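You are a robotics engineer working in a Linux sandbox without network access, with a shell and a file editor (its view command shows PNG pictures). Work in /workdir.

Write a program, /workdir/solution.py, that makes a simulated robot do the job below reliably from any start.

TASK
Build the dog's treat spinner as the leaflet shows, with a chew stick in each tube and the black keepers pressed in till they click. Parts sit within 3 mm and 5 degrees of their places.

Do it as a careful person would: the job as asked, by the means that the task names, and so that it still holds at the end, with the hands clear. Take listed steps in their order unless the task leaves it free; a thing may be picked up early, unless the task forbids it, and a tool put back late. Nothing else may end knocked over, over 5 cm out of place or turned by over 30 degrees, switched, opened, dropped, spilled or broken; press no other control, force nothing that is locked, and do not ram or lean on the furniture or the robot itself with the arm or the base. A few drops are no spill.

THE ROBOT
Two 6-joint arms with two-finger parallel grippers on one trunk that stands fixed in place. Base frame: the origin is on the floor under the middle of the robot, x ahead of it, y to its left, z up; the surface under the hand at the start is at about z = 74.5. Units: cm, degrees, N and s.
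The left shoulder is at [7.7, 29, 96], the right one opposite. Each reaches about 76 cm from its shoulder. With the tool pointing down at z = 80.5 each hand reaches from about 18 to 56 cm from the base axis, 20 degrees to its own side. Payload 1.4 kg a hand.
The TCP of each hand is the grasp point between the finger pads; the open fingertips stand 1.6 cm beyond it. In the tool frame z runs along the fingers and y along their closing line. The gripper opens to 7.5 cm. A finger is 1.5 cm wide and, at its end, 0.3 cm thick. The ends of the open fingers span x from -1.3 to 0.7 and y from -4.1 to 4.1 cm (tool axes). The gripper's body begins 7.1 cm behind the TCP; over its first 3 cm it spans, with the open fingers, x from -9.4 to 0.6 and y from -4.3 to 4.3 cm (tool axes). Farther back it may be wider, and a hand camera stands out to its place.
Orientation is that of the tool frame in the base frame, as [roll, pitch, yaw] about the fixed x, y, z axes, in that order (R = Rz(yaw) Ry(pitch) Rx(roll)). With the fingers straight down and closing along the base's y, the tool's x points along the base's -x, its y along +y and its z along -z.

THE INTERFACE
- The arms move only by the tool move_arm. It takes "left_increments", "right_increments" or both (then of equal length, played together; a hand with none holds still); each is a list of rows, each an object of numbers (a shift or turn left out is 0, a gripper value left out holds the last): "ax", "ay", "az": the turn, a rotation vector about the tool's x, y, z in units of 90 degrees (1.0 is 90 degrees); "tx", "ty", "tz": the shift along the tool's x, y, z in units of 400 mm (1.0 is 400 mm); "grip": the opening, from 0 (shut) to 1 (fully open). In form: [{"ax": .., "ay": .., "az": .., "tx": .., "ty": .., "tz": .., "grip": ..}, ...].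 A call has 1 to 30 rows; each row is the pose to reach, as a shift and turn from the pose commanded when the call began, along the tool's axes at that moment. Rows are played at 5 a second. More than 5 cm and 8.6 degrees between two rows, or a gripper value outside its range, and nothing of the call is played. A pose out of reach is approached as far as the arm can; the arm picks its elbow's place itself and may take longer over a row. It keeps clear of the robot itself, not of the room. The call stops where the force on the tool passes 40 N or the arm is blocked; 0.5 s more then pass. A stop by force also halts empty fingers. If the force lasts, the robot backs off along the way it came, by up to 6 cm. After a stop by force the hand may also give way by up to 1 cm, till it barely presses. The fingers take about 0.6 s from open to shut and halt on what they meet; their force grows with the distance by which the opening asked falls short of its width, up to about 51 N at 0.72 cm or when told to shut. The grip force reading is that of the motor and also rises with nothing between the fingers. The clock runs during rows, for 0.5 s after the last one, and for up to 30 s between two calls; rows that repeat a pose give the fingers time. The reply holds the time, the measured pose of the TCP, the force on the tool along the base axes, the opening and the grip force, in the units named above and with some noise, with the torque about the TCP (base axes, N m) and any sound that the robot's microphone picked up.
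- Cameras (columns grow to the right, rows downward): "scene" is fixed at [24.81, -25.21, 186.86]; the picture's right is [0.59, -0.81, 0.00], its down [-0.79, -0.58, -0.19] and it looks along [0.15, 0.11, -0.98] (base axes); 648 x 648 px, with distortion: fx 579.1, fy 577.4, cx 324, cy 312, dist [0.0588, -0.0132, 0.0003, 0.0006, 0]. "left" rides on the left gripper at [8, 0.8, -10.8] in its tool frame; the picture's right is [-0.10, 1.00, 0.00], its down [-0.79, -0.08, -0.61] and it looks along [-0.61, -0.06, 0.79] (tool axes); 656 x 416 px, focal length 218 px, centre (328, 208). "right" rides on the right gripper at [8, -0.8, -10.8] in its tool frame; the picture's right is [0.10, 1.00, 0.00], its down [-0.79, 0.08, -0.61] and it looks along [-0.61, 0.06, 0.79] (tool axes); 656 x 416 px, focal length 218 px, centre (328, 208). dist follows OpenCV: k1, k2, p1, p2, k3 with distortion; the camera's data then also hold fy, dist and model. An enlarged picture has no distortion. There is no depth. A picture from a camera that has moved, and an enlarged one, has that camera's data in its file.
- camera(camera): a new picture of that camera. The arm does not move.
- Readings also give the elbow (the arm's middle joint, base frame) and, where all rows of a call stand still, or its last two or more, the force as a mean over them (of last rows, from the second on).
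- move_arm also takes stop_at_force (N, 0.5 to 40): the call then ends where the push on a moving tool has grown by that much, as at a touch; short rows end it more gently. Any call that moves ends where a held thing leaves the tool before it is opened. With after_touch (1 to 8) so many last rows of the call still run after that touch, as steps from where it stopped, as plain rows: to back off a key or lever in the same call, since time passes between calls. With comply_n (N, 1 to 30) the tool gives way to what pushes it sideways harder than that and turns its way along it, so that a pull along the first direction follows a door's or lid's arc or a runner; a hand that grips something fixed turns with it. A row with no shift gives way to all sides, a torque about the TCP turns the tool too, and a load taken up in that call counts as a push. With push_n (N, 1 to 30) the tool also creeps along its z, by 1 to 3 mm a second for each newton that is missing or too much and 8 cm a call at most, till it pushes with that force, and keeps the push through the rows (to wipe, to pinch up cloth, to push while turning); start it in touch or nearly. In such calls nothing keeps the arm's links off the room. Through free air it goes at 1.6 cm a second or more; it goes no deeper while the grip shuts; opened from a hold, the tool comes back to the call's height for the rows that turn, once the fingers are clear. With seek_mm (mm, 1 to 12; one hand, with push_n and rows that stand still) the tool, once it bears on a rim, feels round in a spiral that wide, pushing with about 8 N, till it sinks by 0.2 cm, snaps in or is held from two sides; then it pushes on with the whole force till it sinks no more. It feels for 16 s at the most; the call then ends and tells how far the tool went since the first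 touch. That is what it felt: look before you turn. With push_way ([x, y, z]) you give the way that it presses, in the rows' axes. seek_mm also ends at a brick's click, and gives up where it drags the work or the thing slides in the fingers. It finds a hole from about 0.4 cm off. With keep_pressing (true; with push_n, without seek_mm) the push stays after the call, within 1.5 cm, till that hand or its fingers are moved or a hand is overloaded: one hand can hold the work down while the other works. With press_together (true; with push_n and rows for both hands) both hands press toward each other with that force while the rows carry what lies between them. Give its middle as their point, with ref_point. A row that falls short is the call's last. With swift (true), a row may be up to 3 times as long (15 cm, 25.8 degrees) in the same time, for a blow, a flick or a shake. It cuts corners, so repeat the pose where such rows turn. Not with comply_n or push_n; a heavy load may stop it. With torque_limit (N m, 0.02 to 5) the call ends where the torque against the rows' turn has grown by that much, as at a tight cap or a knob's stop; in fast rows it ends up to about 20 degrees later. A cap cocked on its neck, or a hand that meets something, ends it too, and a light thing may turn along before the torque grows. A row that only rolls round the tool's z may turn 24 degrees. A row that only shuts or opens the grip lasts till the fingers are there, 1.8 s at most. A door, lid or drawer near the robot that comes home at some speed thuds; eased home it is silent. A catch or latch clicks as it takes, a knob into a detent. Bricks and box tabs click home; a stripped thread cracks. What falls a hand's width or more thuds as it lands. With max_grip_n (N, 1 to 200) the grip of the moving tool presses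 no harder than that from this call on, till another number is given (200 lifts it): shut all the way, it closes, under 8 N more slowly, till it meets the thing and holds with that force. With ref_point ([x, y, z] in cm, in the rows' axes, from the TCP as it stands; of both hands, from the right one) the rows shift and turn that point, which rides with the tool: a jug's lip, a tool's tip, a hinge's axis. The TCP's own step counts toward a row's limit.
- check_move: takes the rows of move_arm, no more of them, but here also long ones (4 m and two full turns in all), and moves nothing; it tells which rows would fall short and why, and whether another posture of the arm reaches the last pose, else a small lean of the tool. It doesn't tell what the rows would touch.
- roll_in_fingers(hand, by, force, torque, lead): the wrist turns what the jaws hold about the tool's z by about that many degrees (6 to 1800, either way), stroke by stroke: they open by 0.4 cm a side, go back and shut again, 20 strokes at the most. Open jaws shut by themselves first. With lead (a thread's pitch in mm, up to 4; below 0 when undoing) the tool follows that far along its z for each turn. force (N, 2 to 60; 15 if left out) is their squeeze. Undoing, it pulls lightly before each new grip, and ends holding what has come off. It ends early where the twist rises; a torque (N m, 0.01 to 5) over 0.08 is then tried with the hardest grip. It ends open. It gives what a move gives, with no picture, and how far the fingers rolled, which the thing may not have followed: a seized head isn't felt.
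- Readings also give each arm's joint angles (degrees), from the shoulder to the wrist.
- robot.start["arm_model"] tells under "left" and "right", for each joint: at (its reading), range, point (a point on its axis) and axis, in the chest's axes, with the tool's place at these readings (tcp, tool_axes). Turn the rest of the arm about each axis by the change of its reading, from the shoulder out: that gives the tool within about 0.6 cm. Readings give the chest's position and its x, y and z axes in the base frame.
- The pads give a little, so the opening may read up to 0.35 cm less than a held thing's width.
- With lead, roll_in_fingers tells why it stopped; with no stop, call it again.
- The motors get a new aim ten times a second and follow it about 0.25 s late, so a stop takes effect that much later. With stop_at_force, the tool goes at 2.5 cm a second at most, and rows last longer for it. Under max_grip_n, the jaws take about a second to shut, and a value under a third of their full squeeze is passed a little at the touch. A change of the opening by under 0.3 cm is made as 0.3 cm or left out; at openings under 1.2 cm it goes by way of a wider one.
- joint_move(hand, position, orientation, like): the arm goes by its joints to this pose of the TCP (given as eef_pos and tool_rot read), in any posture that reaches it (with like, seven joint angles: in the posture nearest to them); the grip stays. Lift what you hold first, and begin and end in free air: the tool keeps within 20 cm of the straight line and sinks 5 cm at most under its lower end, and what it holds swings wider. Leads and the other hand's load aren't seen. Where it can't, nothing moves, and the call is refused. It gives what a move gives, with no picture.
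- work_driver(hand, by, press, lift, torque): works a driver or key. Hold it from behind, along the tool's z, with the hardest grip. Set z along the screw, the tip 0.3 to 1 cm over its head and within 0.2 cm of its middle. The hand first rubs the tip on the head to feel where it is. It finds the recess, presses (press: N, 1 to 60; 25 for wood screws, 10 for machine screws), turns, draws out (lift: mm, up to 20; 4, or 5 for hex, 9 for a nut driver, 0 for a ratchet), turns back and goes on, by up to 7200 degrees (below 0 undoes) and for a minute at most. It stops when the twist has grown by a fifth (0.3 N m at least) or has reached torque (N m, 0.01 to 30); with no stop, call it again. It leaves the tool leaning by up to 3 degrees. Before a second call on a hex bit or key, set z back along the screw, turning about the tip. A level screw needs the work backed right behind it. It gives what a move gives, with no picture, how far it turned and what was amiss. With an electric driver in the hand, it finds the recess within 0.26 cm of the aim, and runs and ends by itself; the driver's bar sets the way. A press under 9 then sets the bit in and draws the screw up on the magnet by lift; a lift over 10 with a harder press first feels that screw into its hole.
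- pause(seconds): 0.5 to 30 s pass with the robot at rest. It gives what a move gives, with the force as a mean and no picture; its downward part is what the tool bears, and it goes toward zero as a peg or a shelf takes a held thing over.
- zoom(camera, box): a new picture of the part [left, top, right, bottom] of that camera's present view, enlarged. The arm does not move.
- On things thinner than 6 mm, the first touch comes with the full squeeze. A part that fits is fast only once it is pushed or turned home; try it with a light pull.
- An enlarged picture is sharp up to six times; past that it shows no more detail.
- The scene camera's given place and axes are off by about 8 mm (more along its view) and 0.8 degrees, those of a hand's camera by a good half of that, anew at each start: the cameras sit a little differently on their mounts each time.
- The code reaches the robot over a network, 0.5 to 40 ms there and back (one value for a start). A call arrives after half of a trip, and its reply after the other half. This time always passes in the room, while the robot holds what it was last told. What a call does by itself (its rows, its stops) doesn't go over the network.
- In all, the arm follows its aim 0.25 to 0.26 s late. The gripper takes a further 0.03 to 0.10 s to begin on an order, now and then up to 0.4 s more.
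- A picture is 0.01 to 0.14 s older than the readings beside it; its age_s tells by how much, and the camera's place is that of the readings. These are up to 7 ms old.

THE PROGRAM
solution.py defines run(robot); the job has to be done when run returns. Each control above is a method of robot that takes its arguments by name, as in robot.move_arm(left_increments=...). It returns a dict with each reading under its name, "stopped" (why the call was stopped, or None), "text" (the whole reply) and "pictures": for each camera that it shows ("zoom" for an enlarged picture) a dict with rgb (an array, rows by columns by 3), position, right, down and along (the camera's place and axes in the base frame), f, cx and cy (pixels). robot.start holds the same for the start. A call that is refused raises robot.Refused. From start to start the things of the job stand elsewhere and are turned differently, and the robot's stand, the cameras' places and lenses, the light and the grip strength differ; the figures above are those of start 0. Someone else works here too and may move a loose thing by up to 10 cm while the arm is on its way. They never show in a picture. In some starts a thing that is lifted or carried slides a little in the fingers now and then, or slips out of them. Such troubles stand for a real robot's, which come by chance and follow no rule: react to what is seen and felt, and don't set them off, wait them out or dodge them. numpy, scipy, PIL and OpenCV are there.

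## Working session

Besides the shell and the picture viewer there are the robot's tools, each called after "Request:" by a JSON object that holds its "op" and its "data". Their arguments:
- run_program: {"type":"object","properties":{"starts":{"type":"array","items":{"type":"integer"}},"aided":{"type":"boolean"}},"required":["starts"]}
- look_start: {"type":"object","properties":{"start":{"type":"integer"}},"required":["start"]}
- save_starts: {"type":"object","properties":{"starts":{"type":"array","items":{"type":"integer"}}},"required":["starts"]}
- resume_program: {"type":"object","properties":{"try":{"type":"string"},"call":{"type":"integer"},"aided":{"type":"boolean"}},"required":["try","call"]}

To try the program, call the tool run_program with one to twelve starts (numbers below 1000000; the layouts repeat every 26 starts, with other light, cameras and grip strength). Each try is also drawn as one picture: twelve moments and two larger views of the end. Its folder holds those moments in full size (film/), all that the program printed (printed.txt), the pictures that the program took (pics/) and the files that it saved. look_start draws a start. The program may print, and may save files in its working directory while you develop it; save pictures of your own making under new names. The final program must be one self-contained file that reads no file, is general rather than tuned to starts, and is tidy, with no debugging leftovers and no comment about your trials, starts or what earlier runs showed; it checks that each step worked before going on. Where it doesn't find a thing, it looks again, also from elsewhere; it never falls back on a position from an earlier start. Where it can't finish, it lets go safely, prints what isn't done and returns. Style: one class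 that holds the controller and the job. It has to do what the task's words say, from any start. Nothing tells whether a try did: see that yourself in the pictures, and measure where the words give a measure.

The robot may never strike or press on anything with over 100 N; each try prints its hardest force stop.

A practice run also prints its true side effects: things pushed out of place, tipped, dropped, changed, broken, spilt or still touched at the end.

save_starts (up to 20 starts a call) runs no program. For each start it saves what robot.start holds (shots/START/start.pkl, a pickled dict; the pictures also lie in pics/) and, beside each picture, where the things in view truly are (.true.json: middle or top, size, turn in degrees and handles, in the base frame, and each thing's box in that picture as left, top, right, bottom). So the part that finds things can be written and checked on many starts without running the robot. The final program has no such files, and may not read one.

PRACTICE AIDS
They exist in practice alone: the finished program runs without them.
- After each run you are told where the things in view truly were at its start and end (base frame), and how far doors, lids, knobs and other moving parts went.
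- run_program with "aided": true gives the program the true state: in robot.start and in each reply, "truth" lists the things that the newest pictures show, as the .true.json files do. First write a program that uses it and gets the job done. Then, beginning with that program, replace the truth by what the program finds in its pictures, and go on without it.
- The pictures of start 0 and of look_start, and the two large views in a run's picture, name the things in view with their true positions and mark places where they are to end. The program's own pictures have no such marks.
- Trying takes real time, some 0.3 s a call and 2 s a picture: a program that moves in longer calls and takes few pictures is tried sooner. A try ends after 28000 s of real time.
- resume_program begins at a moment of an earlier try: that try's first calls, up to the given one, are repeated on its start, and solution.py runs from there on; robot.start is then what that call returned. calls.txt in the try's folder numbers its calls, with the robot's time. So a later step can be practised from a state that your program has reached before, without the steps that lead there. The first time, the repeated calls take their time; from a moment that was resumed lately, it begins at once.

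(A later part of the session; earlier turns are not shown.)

```bash
cd /workdir && cat > tools/lg.sh <<'E'
#!/bin/bash
# lg.sh RUN from to [all]
awk -v a=$2 -v b=$3 '$1+0>0{n=$1} n>=a && n<=b' /workdir/runs/$1/log.txt | grep -vE "^[0-9]+ (post|keeper|tube|stick) [a-z]+ [0-9.]+ \[[^]]*\] 0\.[0-3]" | ( [ -n "$4" ] && cat || grep -v "  drive" ) | tr -s ' ' | sed 's/\[ /[/g; s/ \]/]/g' | cut -c1-170
E
chmod +x tools/lg.sh; tools/lg.sh 018_start6 461 520; echo; tools/lg.sh 018_start6 1845 1875; tools/lg.sh 018_start6 1918 1930 1
```

```text
461 track keeper 0.92 [0.08 -0.01 -0.23 -0.18 0.22 0.17]
461 PLAN keeper right 6.0 4.0 [-5.41 2.54 3.11] z [0.82 -0. -0.57] x [-0.57 -0. -0.82] [[0. 0.25 1.]]
465 track keeper 0.9 [0.02 -0. -0.01 0.07 -0.08 -0.86]
468 grip 0 3.89 51.7 F [-0.9 -0.7 0.4]
471 hold [0.94 0.89] 0.81 [0.08 -0. -0.1 -0.05 0.09 0.08]
471 put True [0.06 -9.34 13.2] [0. 0. 1.] tool z [-0. 0.57 -0.82]
475 hold [0.91 0.89] 0.81 [0.05 -0. -0.08 0.03 0.04 -0.06]
478 hold [0.91 0.89] 0.75 [0.05 0.01 -0.06 0.04 0.05 0.02]
480 sink 0.55 0 [-0.05 0.07 0.68] [2.6 -0.1 0.3]
481 sink 0.2 0 [-0.03 0.08 0.31] [-0.9 -0.2 1.5]
482 sink -0.15 0 [0.02 0.14 0.28] [-0.5 -0.2 3.6]
483 sink 0.23 0 [-0.01 0.15 0.38] [-0.7 -0.8 0.2]
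485 hold [0.91 0.8] 0.76 [0.02 0.01 -0.03 0.04 0.02 0.03]
485 centre 0.22
488 hold [0.91 0.84] 0.74 [0.02 0.01 -0.02 0.03 0. 0.01]
488 centre 0.21
491 hold [0.91 0.91] 0.74 [0.02 0. -0.02 0.01 0. 0.02]
491 centre 0.06
491 in [0.02 0.06 0.46 1.55 -0.11 0.15]
495 hold [0.91 0.9] 0.76 [0.01 0. -0.01 0.03 0.01 -0.03]
497 sink 0.55 0 [0.02 -0. 0.89] [1.9 0.2 0.4]
498 sink 0.89 4 [0.12 -0.42 0.43] [-1.6 0. 1.1]
499 sink 0.55 0 [0.04 -0.02 0.51] [1.4 0.1 -0.3]
500 sink 0.2 0 [0.05 0.13 0.44] [-0.4 -1.2 1.9]
501 sink -0.15 0 [0.12 0.1 0.38] [-0.1 -0.4 1.9]
502 sink 0.33 0 [0.07 0.1 0.53] [3.6 0.2 -0.4]
504 hold [0.91 0.86] 0.72 [0.01 0. -0.01 0.01 -0. -0.01]
504 centre 0.17
507 hold [0.91 0.92] 0.72 [0. 0. -0. -0.01 -0.01 0.03]
507 centre 0.13
510 hold [0.91 0.91] 0.73 [0.01 0. -0.01 0.03 -0. -0.04]
510 centre 0.0
510 in [0.03 0. 0.49 1.13 -0.14 0.16]
514 hold [0.91 0.88] 0.75 [-0.01 0. 0. -0.02 0.01 -0.]
516 sink 0.55 0 [-0.02 -0.05 0.79] [0.1 -0.5 0.7]
517 sink 0.2 0 [-0.03 0. 0.46] [2.2 -0.6 1.2]
518 sink -0.15 0 [0. 0.09 0.34] [-1.5 -0.4 3.6]
519 sink 0.29 0 [-0. 0.15 0.43] [-1.3 0.3 0.1]

1845 track keeper 0.91 [0.02 -0.05 0.06 0.06 0.33 0.13]
1845 INSPECT keeper True [0.94 0.8] [0.02 -0.05 0.06 0.06 0.33 0.13]
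1845 PLAN keeper left 14.4 4.0 [3.33 29.87 0.97] z [0. -0.7 -0.72] x [-0.01 0.72 -0.7] [[0. 0.25 1.]]
1849 track keeper 0.79 [-0.02 -0.04 -0.04 0.46 -0.18 -0.57]
1852 grip 0 3.89 51.3 F [-1.9 -0.6 0.3]
1855 hold [0.92 0.68] 0.81 [-0.08 0.01 -0.05 -0.24 -1.63 0.18]
1855 put False [-12.5 37.25 1.3] [0. 0. 1.] tool z [0. -0.73 -0.69]
1857 EXTRA the left forearm leant on something, up to 9 N
1859 hold [0.98 0.] 0.82 [-0.01 -0. 0.02 -0.13 0.86 0.18]
1860 EXTRA the left forearm leant on something, up to 15 N
1862 hold [0.98 0.] 0.85 [-0.01 0. 0.01 -0.06 0.03 -0.02]
1863 EXTRA the left forearm leant on something, up to 22 N
1864 EXTRA the left forearm leant on something, up to 17 N
1864 sink 0.55 0 [-0.07 -0.31 0.86] [0.3 -4.9 2.1]
1865 EXTRA the left forearm leant on something, up to 13 N
1865 sink 0.3 0 [-0.06 -0.49 0.83] [-0.1 -5.6 4.6]
1866 EXTRA the left forearm leant on something, up to 19 N
1866 sink 0.83 4 [-0.73 -0.44 0.84] [-1.2 -5.1 3.5]
1867 EXTRA the left forearm leant on something, up to 14 N
1867 sink 0.3 0 [-0.59 -0.6 0.87] [-0.7 -3.2 2.9]
1868 EXTRA the left forearm leant on something, up to 10 N
1868 sink 0.82 0 [-0.6 -0.58 0.99] [1.1 -2.1 -1.2]
1869 EXTRA the left forearm leant on something, up to 17 N
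1870 EXTRA the left forearm leant on something, up to 19 N
1872 hold [0.98 0.] 0.8 [0. 0. -0. 0.01 -0.13 -0.06]
1873 EXTRA the left forearm leant on something, up to 24 N
1874 EXTRA the left forearm leant on something, up to 26 N
1874 sink 0.55 0 [-0.65 -0.62 1.11] [1.9 -5.6 1.1]
1875 EXTRA the left forearm leant on something, up to 22 N
1875 sink 1.11 4 [-0.96 -0.41 0.79] [-1.4 -5.9 1.7]
1919 hold [0.98 0.] 0.82 [0. -0.02 -0.01 0.04 -0.2 0.1]
1920 EXTRA the left forearm leant on something, up to 34 N stopped in row 2 (left hand): the arm was blocked (forearm on something outside); the commanded pose is now the
PRINT Stopped: stopped in row 2 (left hand): the arm was blocked (forearm on something outside); the commanded pose is now the measured one
1922 EXTRA the left forearm leant on something, up to 13 N
1922 drive l 3 t2298 [-13.16 37.14 8.39] err [-0.24 -0.17 -0.37 -0.4 0.79 -0.] F [1.7 -1.2 -2.4]
1922 put False [-12.5 31.75 1.3] [0. 0. 1.] tool z [0.01 -0.72 -0.69]
1923 EXTRA the left forearm leant on something, up to 9 N
1923 drive l 5 t2300 [-12.36 33.57 5.85] err [0.17 0.79 -0.03 1.09 -1.33 0.55] F [1.2 1.3 -1.]
1925 hold [0.98 0.81] 0.82 [-0.01 0.01 0.01 0. 0.22 -0.09]
1926 drive l 5 t2303 [-12.14 33.08 4.72] err [0.38 0.42 0.11 0.59 -1.05 0.12] F [-1.1 -0.2 1.5]
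1928 hold [0.97 0.77] 0.83 [0. 0.01 -0. 0.04 0.04 0.01]
1929 drive l 2 t2305 [-12.38 32.87 4.44] err [0.13 0.22 0.04 0.45 -0.62 0.25] F [-0.3 0.5 0.]
1930 drive l 2 t2306 [-12.48 32.73 3.71] err [0.04 0.07 0.06 0.08 -0.08 0.22] F [0. -0.1 1.2]
1930 sink 0.55 0 [0.03 0.08 0.61] [0. -0.1 1.2]
```

```bash
cd /workdir && ls && wc -l src/* && du -sh runs && ls runs && free -m
```

```text
pics
runs
shots
solution.py
src
start0
tmp
tools
    88 src/10_geom.py
   256 src/20_shapes.py
   116 src/25_grasps.py
   212 src/30_vision.py
   132 src/35_spot.py
   231 src/40_robot.py
   139 src/50_see.py
   103 src/60_find.py
   182 src/70_plan.py
   188 src/80_act.py
   122 src/90_job.py
    51 src/dev.py
    30 src/exp2.py
    25 src/spy.py
  1875 total
3.0G	runs
002_start1
004_start4
005_start30
005_start4
006_start18
006_start6
007_start2
007_start25
008_start0
008_start2
009_start0
010_start19
010_start2
011_start0
012_start0
012_start18
013_start0
013_start1
014_start0
014_start1
015_start0
015_start3
016_start0
016_start1
016_start3
017_start0
017_start1
017_start2
017_start3
018_start1
018_start10
018_start11
018_start12
018_start13
018_start2
018_start4
018_start5
018_start6
018_start7
018_start8
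018_start9
               total        used        free      shared  buff/cache   available
Mem:            3984         336        3592          13         287        3647
Swap:              0           0           0
```

```bash
cd /workdir && cat src/00* src/10_geom.py src/20_shapes.py src/25_grasps.py 2>/dev/null
```

```text
"""Builds the dog's treat spinner: posts, tubes, keepers and chew sticks, in the leaflet's order.

Things are found and followed by fitting edge models to the camera pictures. Each hand camera is
located against the work board, which shows where the soft arm truly is. A planner chooses grasps
and regrasps that are in reach and clear, and each step is checked by eye before the next begins.
Lengths are in cm and angles in radians; poses are 4 x 4 matrices, in the board's frame unless noted.
"""
import collections
import functools
import itertools
from types import SimpleNamespace as Record

import cv2
import numpy as np
from scipy.spatial import ConvexHull, cKDTree
from scipy.spatial.transform import Rotation

DEG = np.pi / 180
X, Y, Z = np.eye(3)


# ---------------------------------------------------------------- poses

def rot(axis, angle):
    """Rotation matrices about a coordinate axis (0, 1 or 2)."""
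    angle = np.asarray(angle, float)
    i, j = (axis + 1) % 3, (axis + 2) % 3
    R = np.zeros(angle.shape + (3, 3))
    R[..., axis, axis] = 1
    R[..., i, i] = R[..., j, j] = np.cos(angle)
    R[..., j, i] = np.sin(angle)
    R[..., i, j] = -np.sin(angle)
    return R


def pose(R, p=(0, 0, 0)):
    T = np.zeros(np.broadcast_shapes(np.shape(R)[:-2], np.shape(p)[:-1]) + (4, 4))
    T[..., :3, :3], T[..., :3, 3], T[..., 3, 3] = R, p, 1
    return T


def shift(p):
    return pose(np.eye(3), p)


def inverse(T):
    R = np.swapaxes(T[..., :3, :3], -1, -2)
    return pose(R, -(R @ T[..., :3, 3:])[..., 0])


def apply(T, points):
    """Points (n x 3) carried by one pose or by a stack of poses."""
    return np.asarray(points) @ np.swapaxes(T[..., :3, :3], -1, -2) + T[..., None, :3, 3]


def twist(v, pivot):
    """The motion that turns by the rotation vector v[3:] about pivot and shifts by v[:3]."""
    R = Rotation.from_rotvec(v[..., 3:]).as_matrix()
    return pose(R, pivot - R @ pivot + v[..., :3])


def difference(A, B):
    """Shift and rotation vector, along the base axes, that take pose B to pose A."""
    turn = Rotation.from_matrix(A[:3, :3] @ B[:3, :3].T).as_rotvec()
    return np.r_[A[:3, 3] - B[:3, 3], turn]


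def within(A, B, limits):
    """Whether two poses agree within limits (cm, degrees) along and about the base axes."""
    return bool((np.abs(difference(A, B)) < np.multiply(limits, (1, 1, 1, DEG, DEG, DEG))).all())


def apart(A, B):
    """Distance and angle between two poses."""
    v = difference(A, B)
    return np.linalg.norm(v[:3]), np.linalg.norm(v[3:])


def spread(shifts, turns, R=np.eye(3)):
    """Covariance of a pose, from its deviations (cm, degrees) along and about the axes of R."""
    root = np.kron(np.eye(2), R) * np.r_[np.ones(3) * shifts, np.ones(3) * turns * DEG]
    return root @ root.T


def unit(v):
    return v / np.maximum(np.linalg.norm(v, axis=-1, keepdims=True), 1e-9)


# ---------------------------------------------------------------- shapes

def box(x, y, z):
    """Corners of a box; each extent is a (low, high) pair or a half width."""
    return np.array(list(itertools.product(*[e if np.ndim(e) else (-e, e) for e in (x, y, z)])), float)


def drum(radius, low, high, sides=32):
    a = np.arange(sides) * 2 * np.pi / sides
    return np.vstack([np.c_[radius * np.cos(a), radius * np.sin(a), np.full(sides, z)] for z in (low, high)])


def convex(points):
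    hull = ConvexHull(points)
    corners = hull.points[hull.vertices]
    centre = (corners.min(0) + corners.max(0)) / 2
    return Record(hull=hull, planes=np.unique(hull.equations.round(6) + 0.0, axis=0), corners=corners,
                  centre=centre, radius=np.linalg.norm(corners - centre, axis=1).max())


def outside(solid, points):
    """How far points lie outside the farthest face of a convex solid."""
    return (points @ solid.planes[:, :3].T + solid.planes[:, 3]).max(-1)


def sample_edges(edges, step):
    """Evenly spaced rows of (point, direction, two face normals) on edges given as (from, to, normals)."""
    edges = np.array(edges, float)
    length = np.linalg.norm(edges[:, 1] - edges[:, 0], axis=1)
    ends = np.cumsum(length)
    at = np.arange(step / 2, ends[-1], step)
    k = np.searchsorted(ends, at)
    rows = edges[k]
    way = unit(rows[:, 1] - rows[:, 0])
    rows[:, 0], rows[:, 1] = rows[:, 1] - way * (ends[k] - at)[:, None], way
    return rows


def thinned(points, step):
    return points[np.unique(np.floor(points / step), axis=0, return_index=True)[1]]


def make_shape(pieces, step, marks=(), blocks=(), hollows=(), blur=0.02):
    """A shape of convex pieces, with outlines (marks) on level faces and plain blocks to keep clear of."""
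    solids, rows = [convex(p) for p in pieces], []
    for solid in solids:
        hull, edges = solid.hull, []
        for i, j in itertools.product(range(len(hull.simplices)), range(3)):
            a, b = hull.equations[[i, hull.neighbors[i, j]], :3]
            if i < hull.neighbors[i, j] and a @ b < 0.9999:
                edges.append([*hull.points[np.delete(hull.simplices[i], j)], a, b])
        own = sample_edges(edges, step)
        P, _, A, B = own.transpose(1, 0, 2)
        cos = (A * B).sum(1, keepdims=True)
        probes = np.array([P + 0.01 * A - 0.03 * unit(B - cos * A), P + 0.01 * B - 0.03 * unit(A - cos * B),
                           P + 0.02 * (A + B)])
        covered = np.zeros(probes.shape[:2], bool)
        for other in solids:
            covered |= outside(other, probes) < 0
        rows.append(own[np.where(covered[0] == covered[1], ~covered[0], covered[2])])
    for line in marks:
        rows.append(sample_edges([[a, b, Z, Z] for a, b in zip(line, line[1:])], min(step, 0.25)))
    P, way, A, B = np.concatenate(rows).transpose(1, 0, 2)
    cos = (A * B).sum(1)
    corners = np.vstack([s.corners for s in solids])
    core = P - 0.45 * unit(A + B)
    core = thinned(core[np.min([outside(solid, core) for solid in solids], 0) < -0.2], 4 * step)
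    return Record(solids=solids, points=P, ways=way, faces=(A, B), crease=(cos < 0.6) | (cos > 0.9999),
                  corners=corners, blocks=blocks, hollows=[convex(h) for h in hollows], blur=blur, core=core,
                  skin=thinned(np.vstack([corners, P]), 0.7))


def with_edges(shape, keep):
    """The shape with only some of its edge points."""
    shape.points, shape.ways, shape.crease = shape.points[keep], shape.ways[keep], shape.crease[keep]
    shape.faces = [face[keep] for face in shape.faces]
    return shape


def oblong(x, y, z, half_x, half_y):
    return np.array([(x + i * half_x, y + j * half_y, z) for i, j in ((1, 1), (1, -1), (-1, -1), (-1, 1), (1, 1))])


def arc(radius, z, first=0, last=360):
    a = np.linspace(first, last, 33) * DEG
    return np.c_[radius * np.cos(a), radius * np.sin(a), np.full(33, z)]


def rounded(corners, radius):
    """A box with its edges rounded off."""
    centre = corners.mean(0)
    inner = corners - radius * np.sign(corners - centre)
    dents = [np.roll([1, 0.41, 0.41], k) for k in range(3)]
    return np.vstack([inner + radius * d * np.sign(corners - centre) for d in dents])


# The board's frame lies in the middle of its top, x away from the robot. Each part's frame lies in
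# its middle and is parallel to the board's once the part is built in.
BASE_TOP, TABLE_TOP, TABLE_FRONT = 2.2, -0.8, -21.0
POST_Y = 6.2 * np.array([1.5, 0.5, -0.5, -1.5])
TUBE_Y = (POST_Y[1:] + POST_Y[:-1]) / 2
POST_RACK = [(-4.0, 20.75 + 5.5 * k, 1.6) for k in range(4)]
KEEPER_RACK = [(-12.5, 20.75 + 5.5 * k, 1.1) for k in range(4)]
CUPS = [(-12.5, -21.0 - 7.0 * k, 0.0) for k in range(3)]
MAT_POINTS = np.array(list(itertools.product(range(-16, 17, 2), range(-40, 41, 2), [0.05])))


def plank_shape(pieces, holes, marks=(), blocks=None, hollows=()):
    """A shape with holes that reach down to the mat. Its long edges get fewer points than its short ones."""
    hollows = [*hollows, *(np.vstack([hole, hole * (1, 1, 0)]) for hole in holes)]
    shape = make_shape(pieces, 0.4, [*holes, *marks], blocks or pieces, hollows)
    return with_edges(shape, (np.abs(shape.ways[:, 1]) < 0.99) | (np.arange(len(shape.ways)) % 5 < 2))


def board_shape():
    boxes = [box(17, 41, (TABLE_TOP, 0)), box((-6.2, -1.8), (18.5, 39.5), (0, 1.6)),
             box((-14.5, -10.5), (18.5, 39.5), (0, 1.1))]
    holes = [oblong(*hole, 1.47, 0.67) for hole in POST_RACK] + [oblong(*hole, 0.49, 0.87) for hole in KEEPER_RACK]
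    return plank_shape(boxes + [drum(1.65, 0, 2.0) + cup for cup in CUPS], holes, (),
                       boxes + [drum(1.7, 0, 2.0, 8) + cup for cup in CUPS], [drum(1.1, 0, 2.0) + cup for cup in CUPS])


def base_shape():
    bone = np.vstack([arc(0.93, BASE_TOP, 143, -90) + (0.76, 3.33, 0), (0.75, 0, BASE_TOP)])
    return plank_shape([box(8.5, 13.5, (0, BASE_TOP))], [oblong(0, y, BASE_TOP, 1.41, 0.61) for y in POST_Y],
                       [bone * (i, j, 1) - 5.69 * X for i in (1, -1) for j in (1, -1)])


def post_shape():
    prong = np.vstack([box((0.44, 2), 0.89, (4.2, 5.98)), box((0.66, 2), 0.89, (4.2, 6.2))])
    tenon = np.vstack([box(1.4, 0.61, (-6.0, -4.6)), box(1.2, 0.45, (-6.2, -4.6))])
    return make_shape([box(2, 0.89, (-4.6, 4.2)), prong, prong * (-1, 1, 1), tenon], 0.25,
                      blocks=[box(2, 0.9, (-4.6, 6.2)), box(1.4, 0.6, (-6.2, -4.6))])


def keeper_shape():
    cap = box(1.98, 0.87, (-0.18, 1.2))
    tongue = np.vstack([box(0.4, 0.78, (-1.05, -0.18)), box(0.25, 0.78, (-1.2, -0.18))])
    shape = make_shape([rounded(cap, 0.15), tongue], 0.15, blocks=[cap, box(0.4, 0.8, (-1.2, -0.2))])
    shape.crease[:] = False
    return shape


def tube_shape():
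    lay, axle = rot(0, 90 * DEG), 2.1 * Z
    pins = [drum(radius, side * start, side * end, 16) @ lay + axle
            for side in (1, -1) for radius, start, end in ((0.41, 2.02, 3.0), (0.72, 1.75, 2.02))]
    return make_shape([drum(1.9, -4.75, 4.75, 48)] + pins, 0.2, [arc(1.54, 4.75)],
                      [drum(1.92, -4.75, 4.75, 20), box(0.4, 3.0, 0.4) + axle], [drum(1.55, -4.5, 4.75)])


SHAPES = {"board": board_shape(), "base": base_shape(), "post": post_shape(), "keeper": keeper_shape(),
          "tube": tube_shape(), "stick": make_shape([drum(0.95, -4.8, 4.8)], 0.3, blocks=[drum(1.0, -4.8, 4.8, 12)], blur=0.12)}


# ---------------------------------------------------------------- arms

SIDE = {"left": 1, "right": -1}
JOINT_LOW = np.array([-140, -88, -88, -178, -88, -118]) * DEG
JOINT_HIGH = np.array([140, 118, 85, -2, 88, 118]) * DEG
POINT_DOWN = np.diag([-1.0, 1, -1])
JOINT_STIFFNESS = 100 * np.array([400, 400, 400, 11, 11, 11])
FULL_OPENING, EMPTY_OPENING, ARM_LENGTH, TABLE_HEIGHT = 7.5, 0.3, 52.0, 74.5
REST = {hand: np.array([42 * side, -15, 0, -40, 0, 0]) * DEG for hand, side in SIDE.items()}


def arm_frames(hand, q):
    """Frames of the shoulder, elbow, forearm's end, wrist and tool at the joint angles q."""
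    T, frames = pose(rot(2, q[..., 0]), (6, 30 * SIDE[hand], 96)), []
    for k, (axis, link) in enumerate([(1, (2, 0, 0)), (1, (0, 0, 26.4)), (1, (24.5, 0, 6)), (0, (0, 0, -7.4))]):
        T = T @ pose(rot(axis, q[..., k + 1]), link)
        frames.append(T)
    return frames + [T @ pose(rot(2, q[..., 5])) @ pose(POINT_DOWN, (-4.4, 0, -16.63))]


def solve_arm(hand, T):
    """Joint angles, with their margin, for tool poses in the robot's base frame."""
    R = T[..., :3, :3]
    wrist = T[..., :3, 3] - R @ (4.4, 0, 16.63) - (6, 30 * SIDE[hand], 96)
    swing = np.arctan2(wrist[..., 1], wrist[..., 0])
    M = rot(2, -swing) @ R @ POINT_DOWN
    pitch = np.arctan2(M[..., 0, 2], M[..., 2, 2])
    out = np.hypot(wrist[..., 0], wrist[..., 1]) - 2 + 7.4 * np.sin(pitch)
    up = wrist[..., 2] + 7.4 * np.cos(pitch)
    upper, fore = 26.4, np.hypot(24.5, 6)
    bend = np.arccos(np.clip((out ** 2 + up ** 2 - upper ** 2 - fore ** 2) / (2 * upper * fore), -1, 1))
    lean = np.arctan2(out, up) - np.arctan2(fore * np.sin(bend), upper + fore * np.cos(bend))
    elbow = bend - np.arctan2(24.5, 6)
    q = np.stack([swing, lean, elbow, pitch - lean - elbow, -np.arcsin(np.clip(M[..., 1, 2], -1, 1)),
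                  np.arctan2(M[..., 1, 0], M[..., 1, 1])], -1)
    return q, joint_margin(q)


def joint_torques(hand, q, point, force):
    """The joints' torques (N cm) with which the tool exerts a force at a point given in its own frame."""
    frames = arm_frames(hand, q)
    axes = np.array([Z] + [T[:3, 1] for T in frames[:3]] + [frames[3][:3, 0], frames[3][:3, 2]])
    origins = np.array([(6, 30 * SIDE[hand], 96)] + [T[:3, 3] for T in frames[:4] + frames[3:4]])
    return np.cross(axes, apply(frames[-1], [point]) - origins) @ force


def joint_margin(q):
    """How many degrees the joints keep from their ends and from a stretched elbow."""
    bend = q[..., 2] + np.arctan2(24.5, 6)
    return np.minimum(np.minimum(q - JOINT_LOW, JOINT_HIGH - q).min(-1), (bend - 15 * DEG) / 2) / DEG


def hand_pieces(opening):
    """Convex pieces of a hand in its tool frame: fingertips, the rest of the fingers, slide and motor."""
    levels = [box((back, 0.6), (opening / 2 + inner, opening / 2 + outer), (z, z)) for back, inner, outer, z in
              ((-0.6, 0.02, 0.28, 1.46), (-3.0, 0.16, 0.72, -0.9), (-7.3, 0.3, 2.7, -4.6), (-9.4, 0.3, 2.7, -5.0),
               (-9.4, 0.3, 2.7, -6.8))]
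    fingers = [np.vstack(levels[a:b]) * (1, side, 1) for a, b in ((0, 2), (1, 3), (2, 5)) for side in (1, -1)]
    return fingers + [box((-9.4, 0.6), 4.6, (-8.8, -6.1)), drum(3.3, -20, -8.8, 8) - 4.4 * X]


def fingertip_shape():
    """The outline of the open fingertips."""
    shape = make_shape(hand_pieces(FULL_OPENING)[:2], 0.1)
    shape.crease[:] = False
    return with_edges(shape, shape.points[:, 2] > -0.85)


@functools.lru_cache(None)
def hand_balls(width, gap):
    """Balls (x, y, z, radius) that cover a hand, margin included, as it shuts on width from gap a side."""
    def line(a, b, count):
        return np.linspace(a, b, count)

    inner, outer = width / 2 - 0.05, width / 2 + gap
    half = []
    for y in ((inner, inner, inner + 0.4), (outer + 0.2, outer + 0.65, outer + 2.6)):
        half += [line((0.5, y[0], 1.5, 0.2), (-0.55, y[0], 1.5, 0.2), 3),
                 line((0.5, y[0], 1.5, 0.2), (0.5, y[1], -0.9, 0.25), 5)[1:],
                 line((-0.55, y[0], 1.5, 0.2), (-2.9, y[1], -0.9, 0.25), 6)[1:],
                 line((0.5, y[1], -0.9, 0.25), (0.5, y[2], -4.6, 0.5), 5)[1:],
                 line((-2.9, y[1], -0.9, 0.25), (-6.8, y[2], -4.4, 0.5), 6)[1:],
                 line((-8.1, y[2], -4.8, 0.5), (-9.3, y[2], -5.1, 0.5), 2)]
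    side = max(outer + 2.2, 4.0)
    half += [line((0.1, side, -6.8, 1.0), (-8.9, side, -6.8, 1.0), 6),
             line((0.1, 0.8, -6.8, 1.0), (0.1, side, -6.8, 1.0), 4)[:3],
             line((-8.9, 0.8, -6.8, 1.0), (-8.9, side, -6.8, 1.0), 4)[:3],
             line((-1.8, 1.5, -8.0, 2.3), (-7.0, 1.5, -8.0, 2.3), 3)]
    middle = [line((-4.4, 0, -10.5, 4.0), (-4.4, 0, -16.6, 4.6), 3), [(-8.2, 0, -9.8, 2.3), (8.6, 0, -11.8, 3.1)],
              line((0.5, 0, -12.2, 1.4), (6, 0, -12.2, 1.6), 4)]
    half = np.vstack(half)
    return np.float32(np.vstack([half, half * (1, -1, 1, 1)] + middle))


def arm_balls(hand, q):
    """Centres and radii of balls that cover the forearm and the wrist."""
    _, elbow, end, wrist, _ = arm_frames(hand, q)
    centres = [apply(elbow, [(8, 0, 6), (14, 0, 6), (20, 0, 6)]), apply(end, [(0, 0, 0), (5.5, 0, -2), (5.5, 0, -7.4)])]
    return np.concatenate(centres, -2), np.array([5, 5, 5, 5, 4.5, 4.8])


# ---------------------------------------------------------------- grasps and places

FINGER_GAP = 0.3
# How far (cm, degrees) a part may seem to be off its seat: while it is still held, and once it has been let go.
SNUG = {"post": (0.6, 0.6, 0.5, 6, 6, 6), "tube": (0.6, 0.6, 0.6, 7, 12, 7),
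        "keeper": (0.4, 0.12, 0.45, 5, 6, 6), "stick": (1.0, 1.0, 1.2, 12, 12, 180)}
IN_PLACE = {"post": (0.35, 0.3, 0.3, 3, 3, 4), "tube": (0.35, 0.3, 0.3, 4, 4, 10),
            "keeper": (0.3, 0.3, 0.3, 5, 5, 5), "stick": (1.0, 1.0, 1.0, 15, 15, 180)}
FOOT = {"post": -6.2, "tube": 2.1, "keeper": -1.2, "stick": -4.8}
PAD_POINT, FINGERTIP = 1.0 * Z, 1.5 * Z


def like_turns(kind):
    """The turns that leave a part as it is."""
    if kind == "stick":
        return pose(np.array([rot(2, a * DEG) @ rot(0, b * DEG) for b in (0, 180) for a in range(0, 360, 15)]))
    return pose(rot(2, [0, np.pi]))


def grasp_lines(kind):
    """Closing directions of a part, each with the width, the points that the pads may aim at, and a cost."""
    def points(*axes):
        return np.array(list(itertools.product(*axes)), float)

    if kind == "post":
        along = (-3.8, -2, 0, 1.5, 3, 4.2, 5.4)
        return [(X, 4.0, points([0], (-0.4, 0, 0.4), along), 0), (Y, 1.8, points((-1, 0, 1), [0], (-2, 0, 1.5, 3)), 0),
                (X, 4.0, points([0], (-0.95, 0.95), (-2, 0, 2)), 4), (X, 2.8, points([0], [0], (-5.5, -5.9)), 4),
                *((rot(2, a * DEG) @ X, 4.4, points([0], [0], along), 6) for a in (-24, 24))]
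    if kind == "keeper":
        return [(X, 4.0, points([0], (-0.5, -0.25, 0, 0.25, 0.5), (0.2, 0.5, 0.8, 1.0)), 0),
                (Y, 1.8, points((-1.6, -1.2, -0.6, 0, 0.6, 1.2, 1.6), [0], (0.2, 0.6, 0.9, 1.15)), 0),
                *((line, 1.4, points([1.5], (-0.2, 0.2), [0.5]), 0) for line in (Z, -Z))]
    if kind == "tube":
        return [(rot(2, a * DEG) @ X, 3.8, points([0], [0], (-2, 0, 2, 3, 4)), 0) for a in range(0, 180, 15)]
    return [(X, 2.0, points([0], [0], (0, 2, 3.6, 4.2)), 0)]


@functools.lru_cache(None)
def grasps(kind):
    """All ways to hold a part: tool poses in its frame, widths, and costs that grow as the pads get less of it.

    They come in equal groups, one for each of the part's like turns.
    """
    shape = SHAPES[kind]
    pad = np.array([(x, 0, z) for x in np.arange(-1.3, 0.6, 0.2) for z in np.arange(-0.7, 1.6, 0.2) if x - z > -2.2])
    poses, widths, costs = [], [], []
    for line, width, aims, cost in grasp_lines(kind):
        across = Z if line[2] == 0 else X
        R = np.c_[np.cross(line, across), line, across] @ rot(1, np.arange(0, 360, 5 if kind == "keeper" else 10) * DEG)
        T = pose(R[:, None], aims - R[:, None] @ PAD_POINT).reshape(-1, 4, 4)
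        touch = apply(T, pad)
        block = min(shape.blocks, key=lambda block: abs(np.ptp(block @ line) - width))
        share = (outside(convex(block), touch) < 0).mean(1)
        if kind in ("tube", "stick"):
            share = 2 * ((np.hypot(touch[..., 0], touch[..., 1]) < 0.3) & (np.abs(touch[..., 2]) < 4.7)).mean(1)
        fits = share > (0.07 if cost else 0.13)
        skin = apply(inverse(T), shape.skin)
        for k, piece in enumerate(hand_pieces(width) + [box((-1.5, 10), 2, (-13.5, -10.5))]):
            near = outside(convex(piece), skin) < (1.0 if k >= 6 else 0.25 if cost else 0.6)
            fits &= ~(near & ((np.abs(skin[..., 1]) > width / 2 + 0.05) | (k >= 6))).any(1)
        if kind == "tube" and abs(line[1]) > 0.6:
            fits &= (apply(T, [PAD_POINT])[:, 0, 2] > 2.5) & (T[:, 2, 2] < 0)
        lever = np.linalg.norm(apply(T, [PAD_POINT])[:, 0], axis=1)
        poses.append(T[fits])
        widths.append(np.full(fits.sum(), width))
        costs.append((cost + 3 * np.exp(-share / 0.15) + 0.04 * lever)[fits])
    turns = like_turns(kind)
    return Record(T=(turns[:, None] @ np.concatenate(poses)).reshape(-1, 4, 4),
                  width=np.tile(np.concatenate(widths), len(turns)), cost=np.tile(np.concatenate(costs), len(turns)))


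def place(T, cost=0.0, entry=0.0, proud=0.0, way=(0, 0, 3.0), seat=False, pressed=False):
    """Somewhere to put a part. It comes from T + way, is guided from entry above T, and is let go proud above T."""
    return Record(T=T, on_base=T, cost=cost, entry=entry, proud=proud, way=np.array(way), seat=seat, pressed=pressed, part=None)


def seats(kind):
    """Where the parts of a kind belong, from left to right."""
    rows, z, entry, proud, way = {"post": (POST_Y, 6.8, 1.6, 0, (0, 0, 3.5)),
                                  "tube": (TUBE_Y, 9.3, 2.0, 0, (-5, 0, 2.7)),
                                  "keeper": (POST_Y, 13.2, 1.0, 0, (0, 0, 3.0)),
                                  "stick": (TUBE_Y, 10.8, 8.1, 0.15, (0, 0, 9.8))}[kind]
    return [place(shift((0, y, z)), 0, entry, proud, way, True, kind == "keeper") for y in rows]


def pushed(part, contact, way):
    """The poses that a part goes through as a point of it is pushed along way, in six steps."""
    poses, size = [part.T], np.hypot(*(part.shape.core @ part.T[:2, :3].T).T).mean() + 0.3
    for point in np.linspace(contact, contact + way, 6, endpoint=False):
        lever = (point - poses[-1][:3, 3]) * (1, 1, 0)
        move = (size ** 2 * way + (lever @ way) * lever) / (size ** 2 + lever @ lever) / 6
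        poses.append(twist(np.r_[move, np.cross(lever, move) / size ** 2], poses[-1][:3, 3]) @ poses[-1])
    return np.array(poses)


def column(points):
    """An obstacle: the points and everything under them, since the hands come from above."""
    solid = convex(np.vstack([points, points * (1, 1, 0) - 30 * Z]))
    solid.low, solid.high, solid.planes = solid.corners.min(0), solid.corners.max(0), np.float32(solid.planes)
    return solid


def clearance(centres, radii, obstacles, horizon=1.0):
    """For each set of balls (n x balls x 3), its least room to each obstacle (n x obstacles), up to horizon."""
    room = np.full((len(centres), len(obstacles)), horizon)
    if len(centres):
        radii = np.broadcast_to(radii, centres.shape[1:2])
        low, high = centres.min(0) - radii[:, None] - horizon, centres.max(0) + radii[:, None] + horizon
        for k, solid in enumerate(obstacles):
            near = ((low < solid.high) & (high > solid.low)).all(1)
            if near.any():
                room[:, k] = (outside(solid, centres[:, near]) - radii[near]).min(1).clip(max=horizon)
    return room
```

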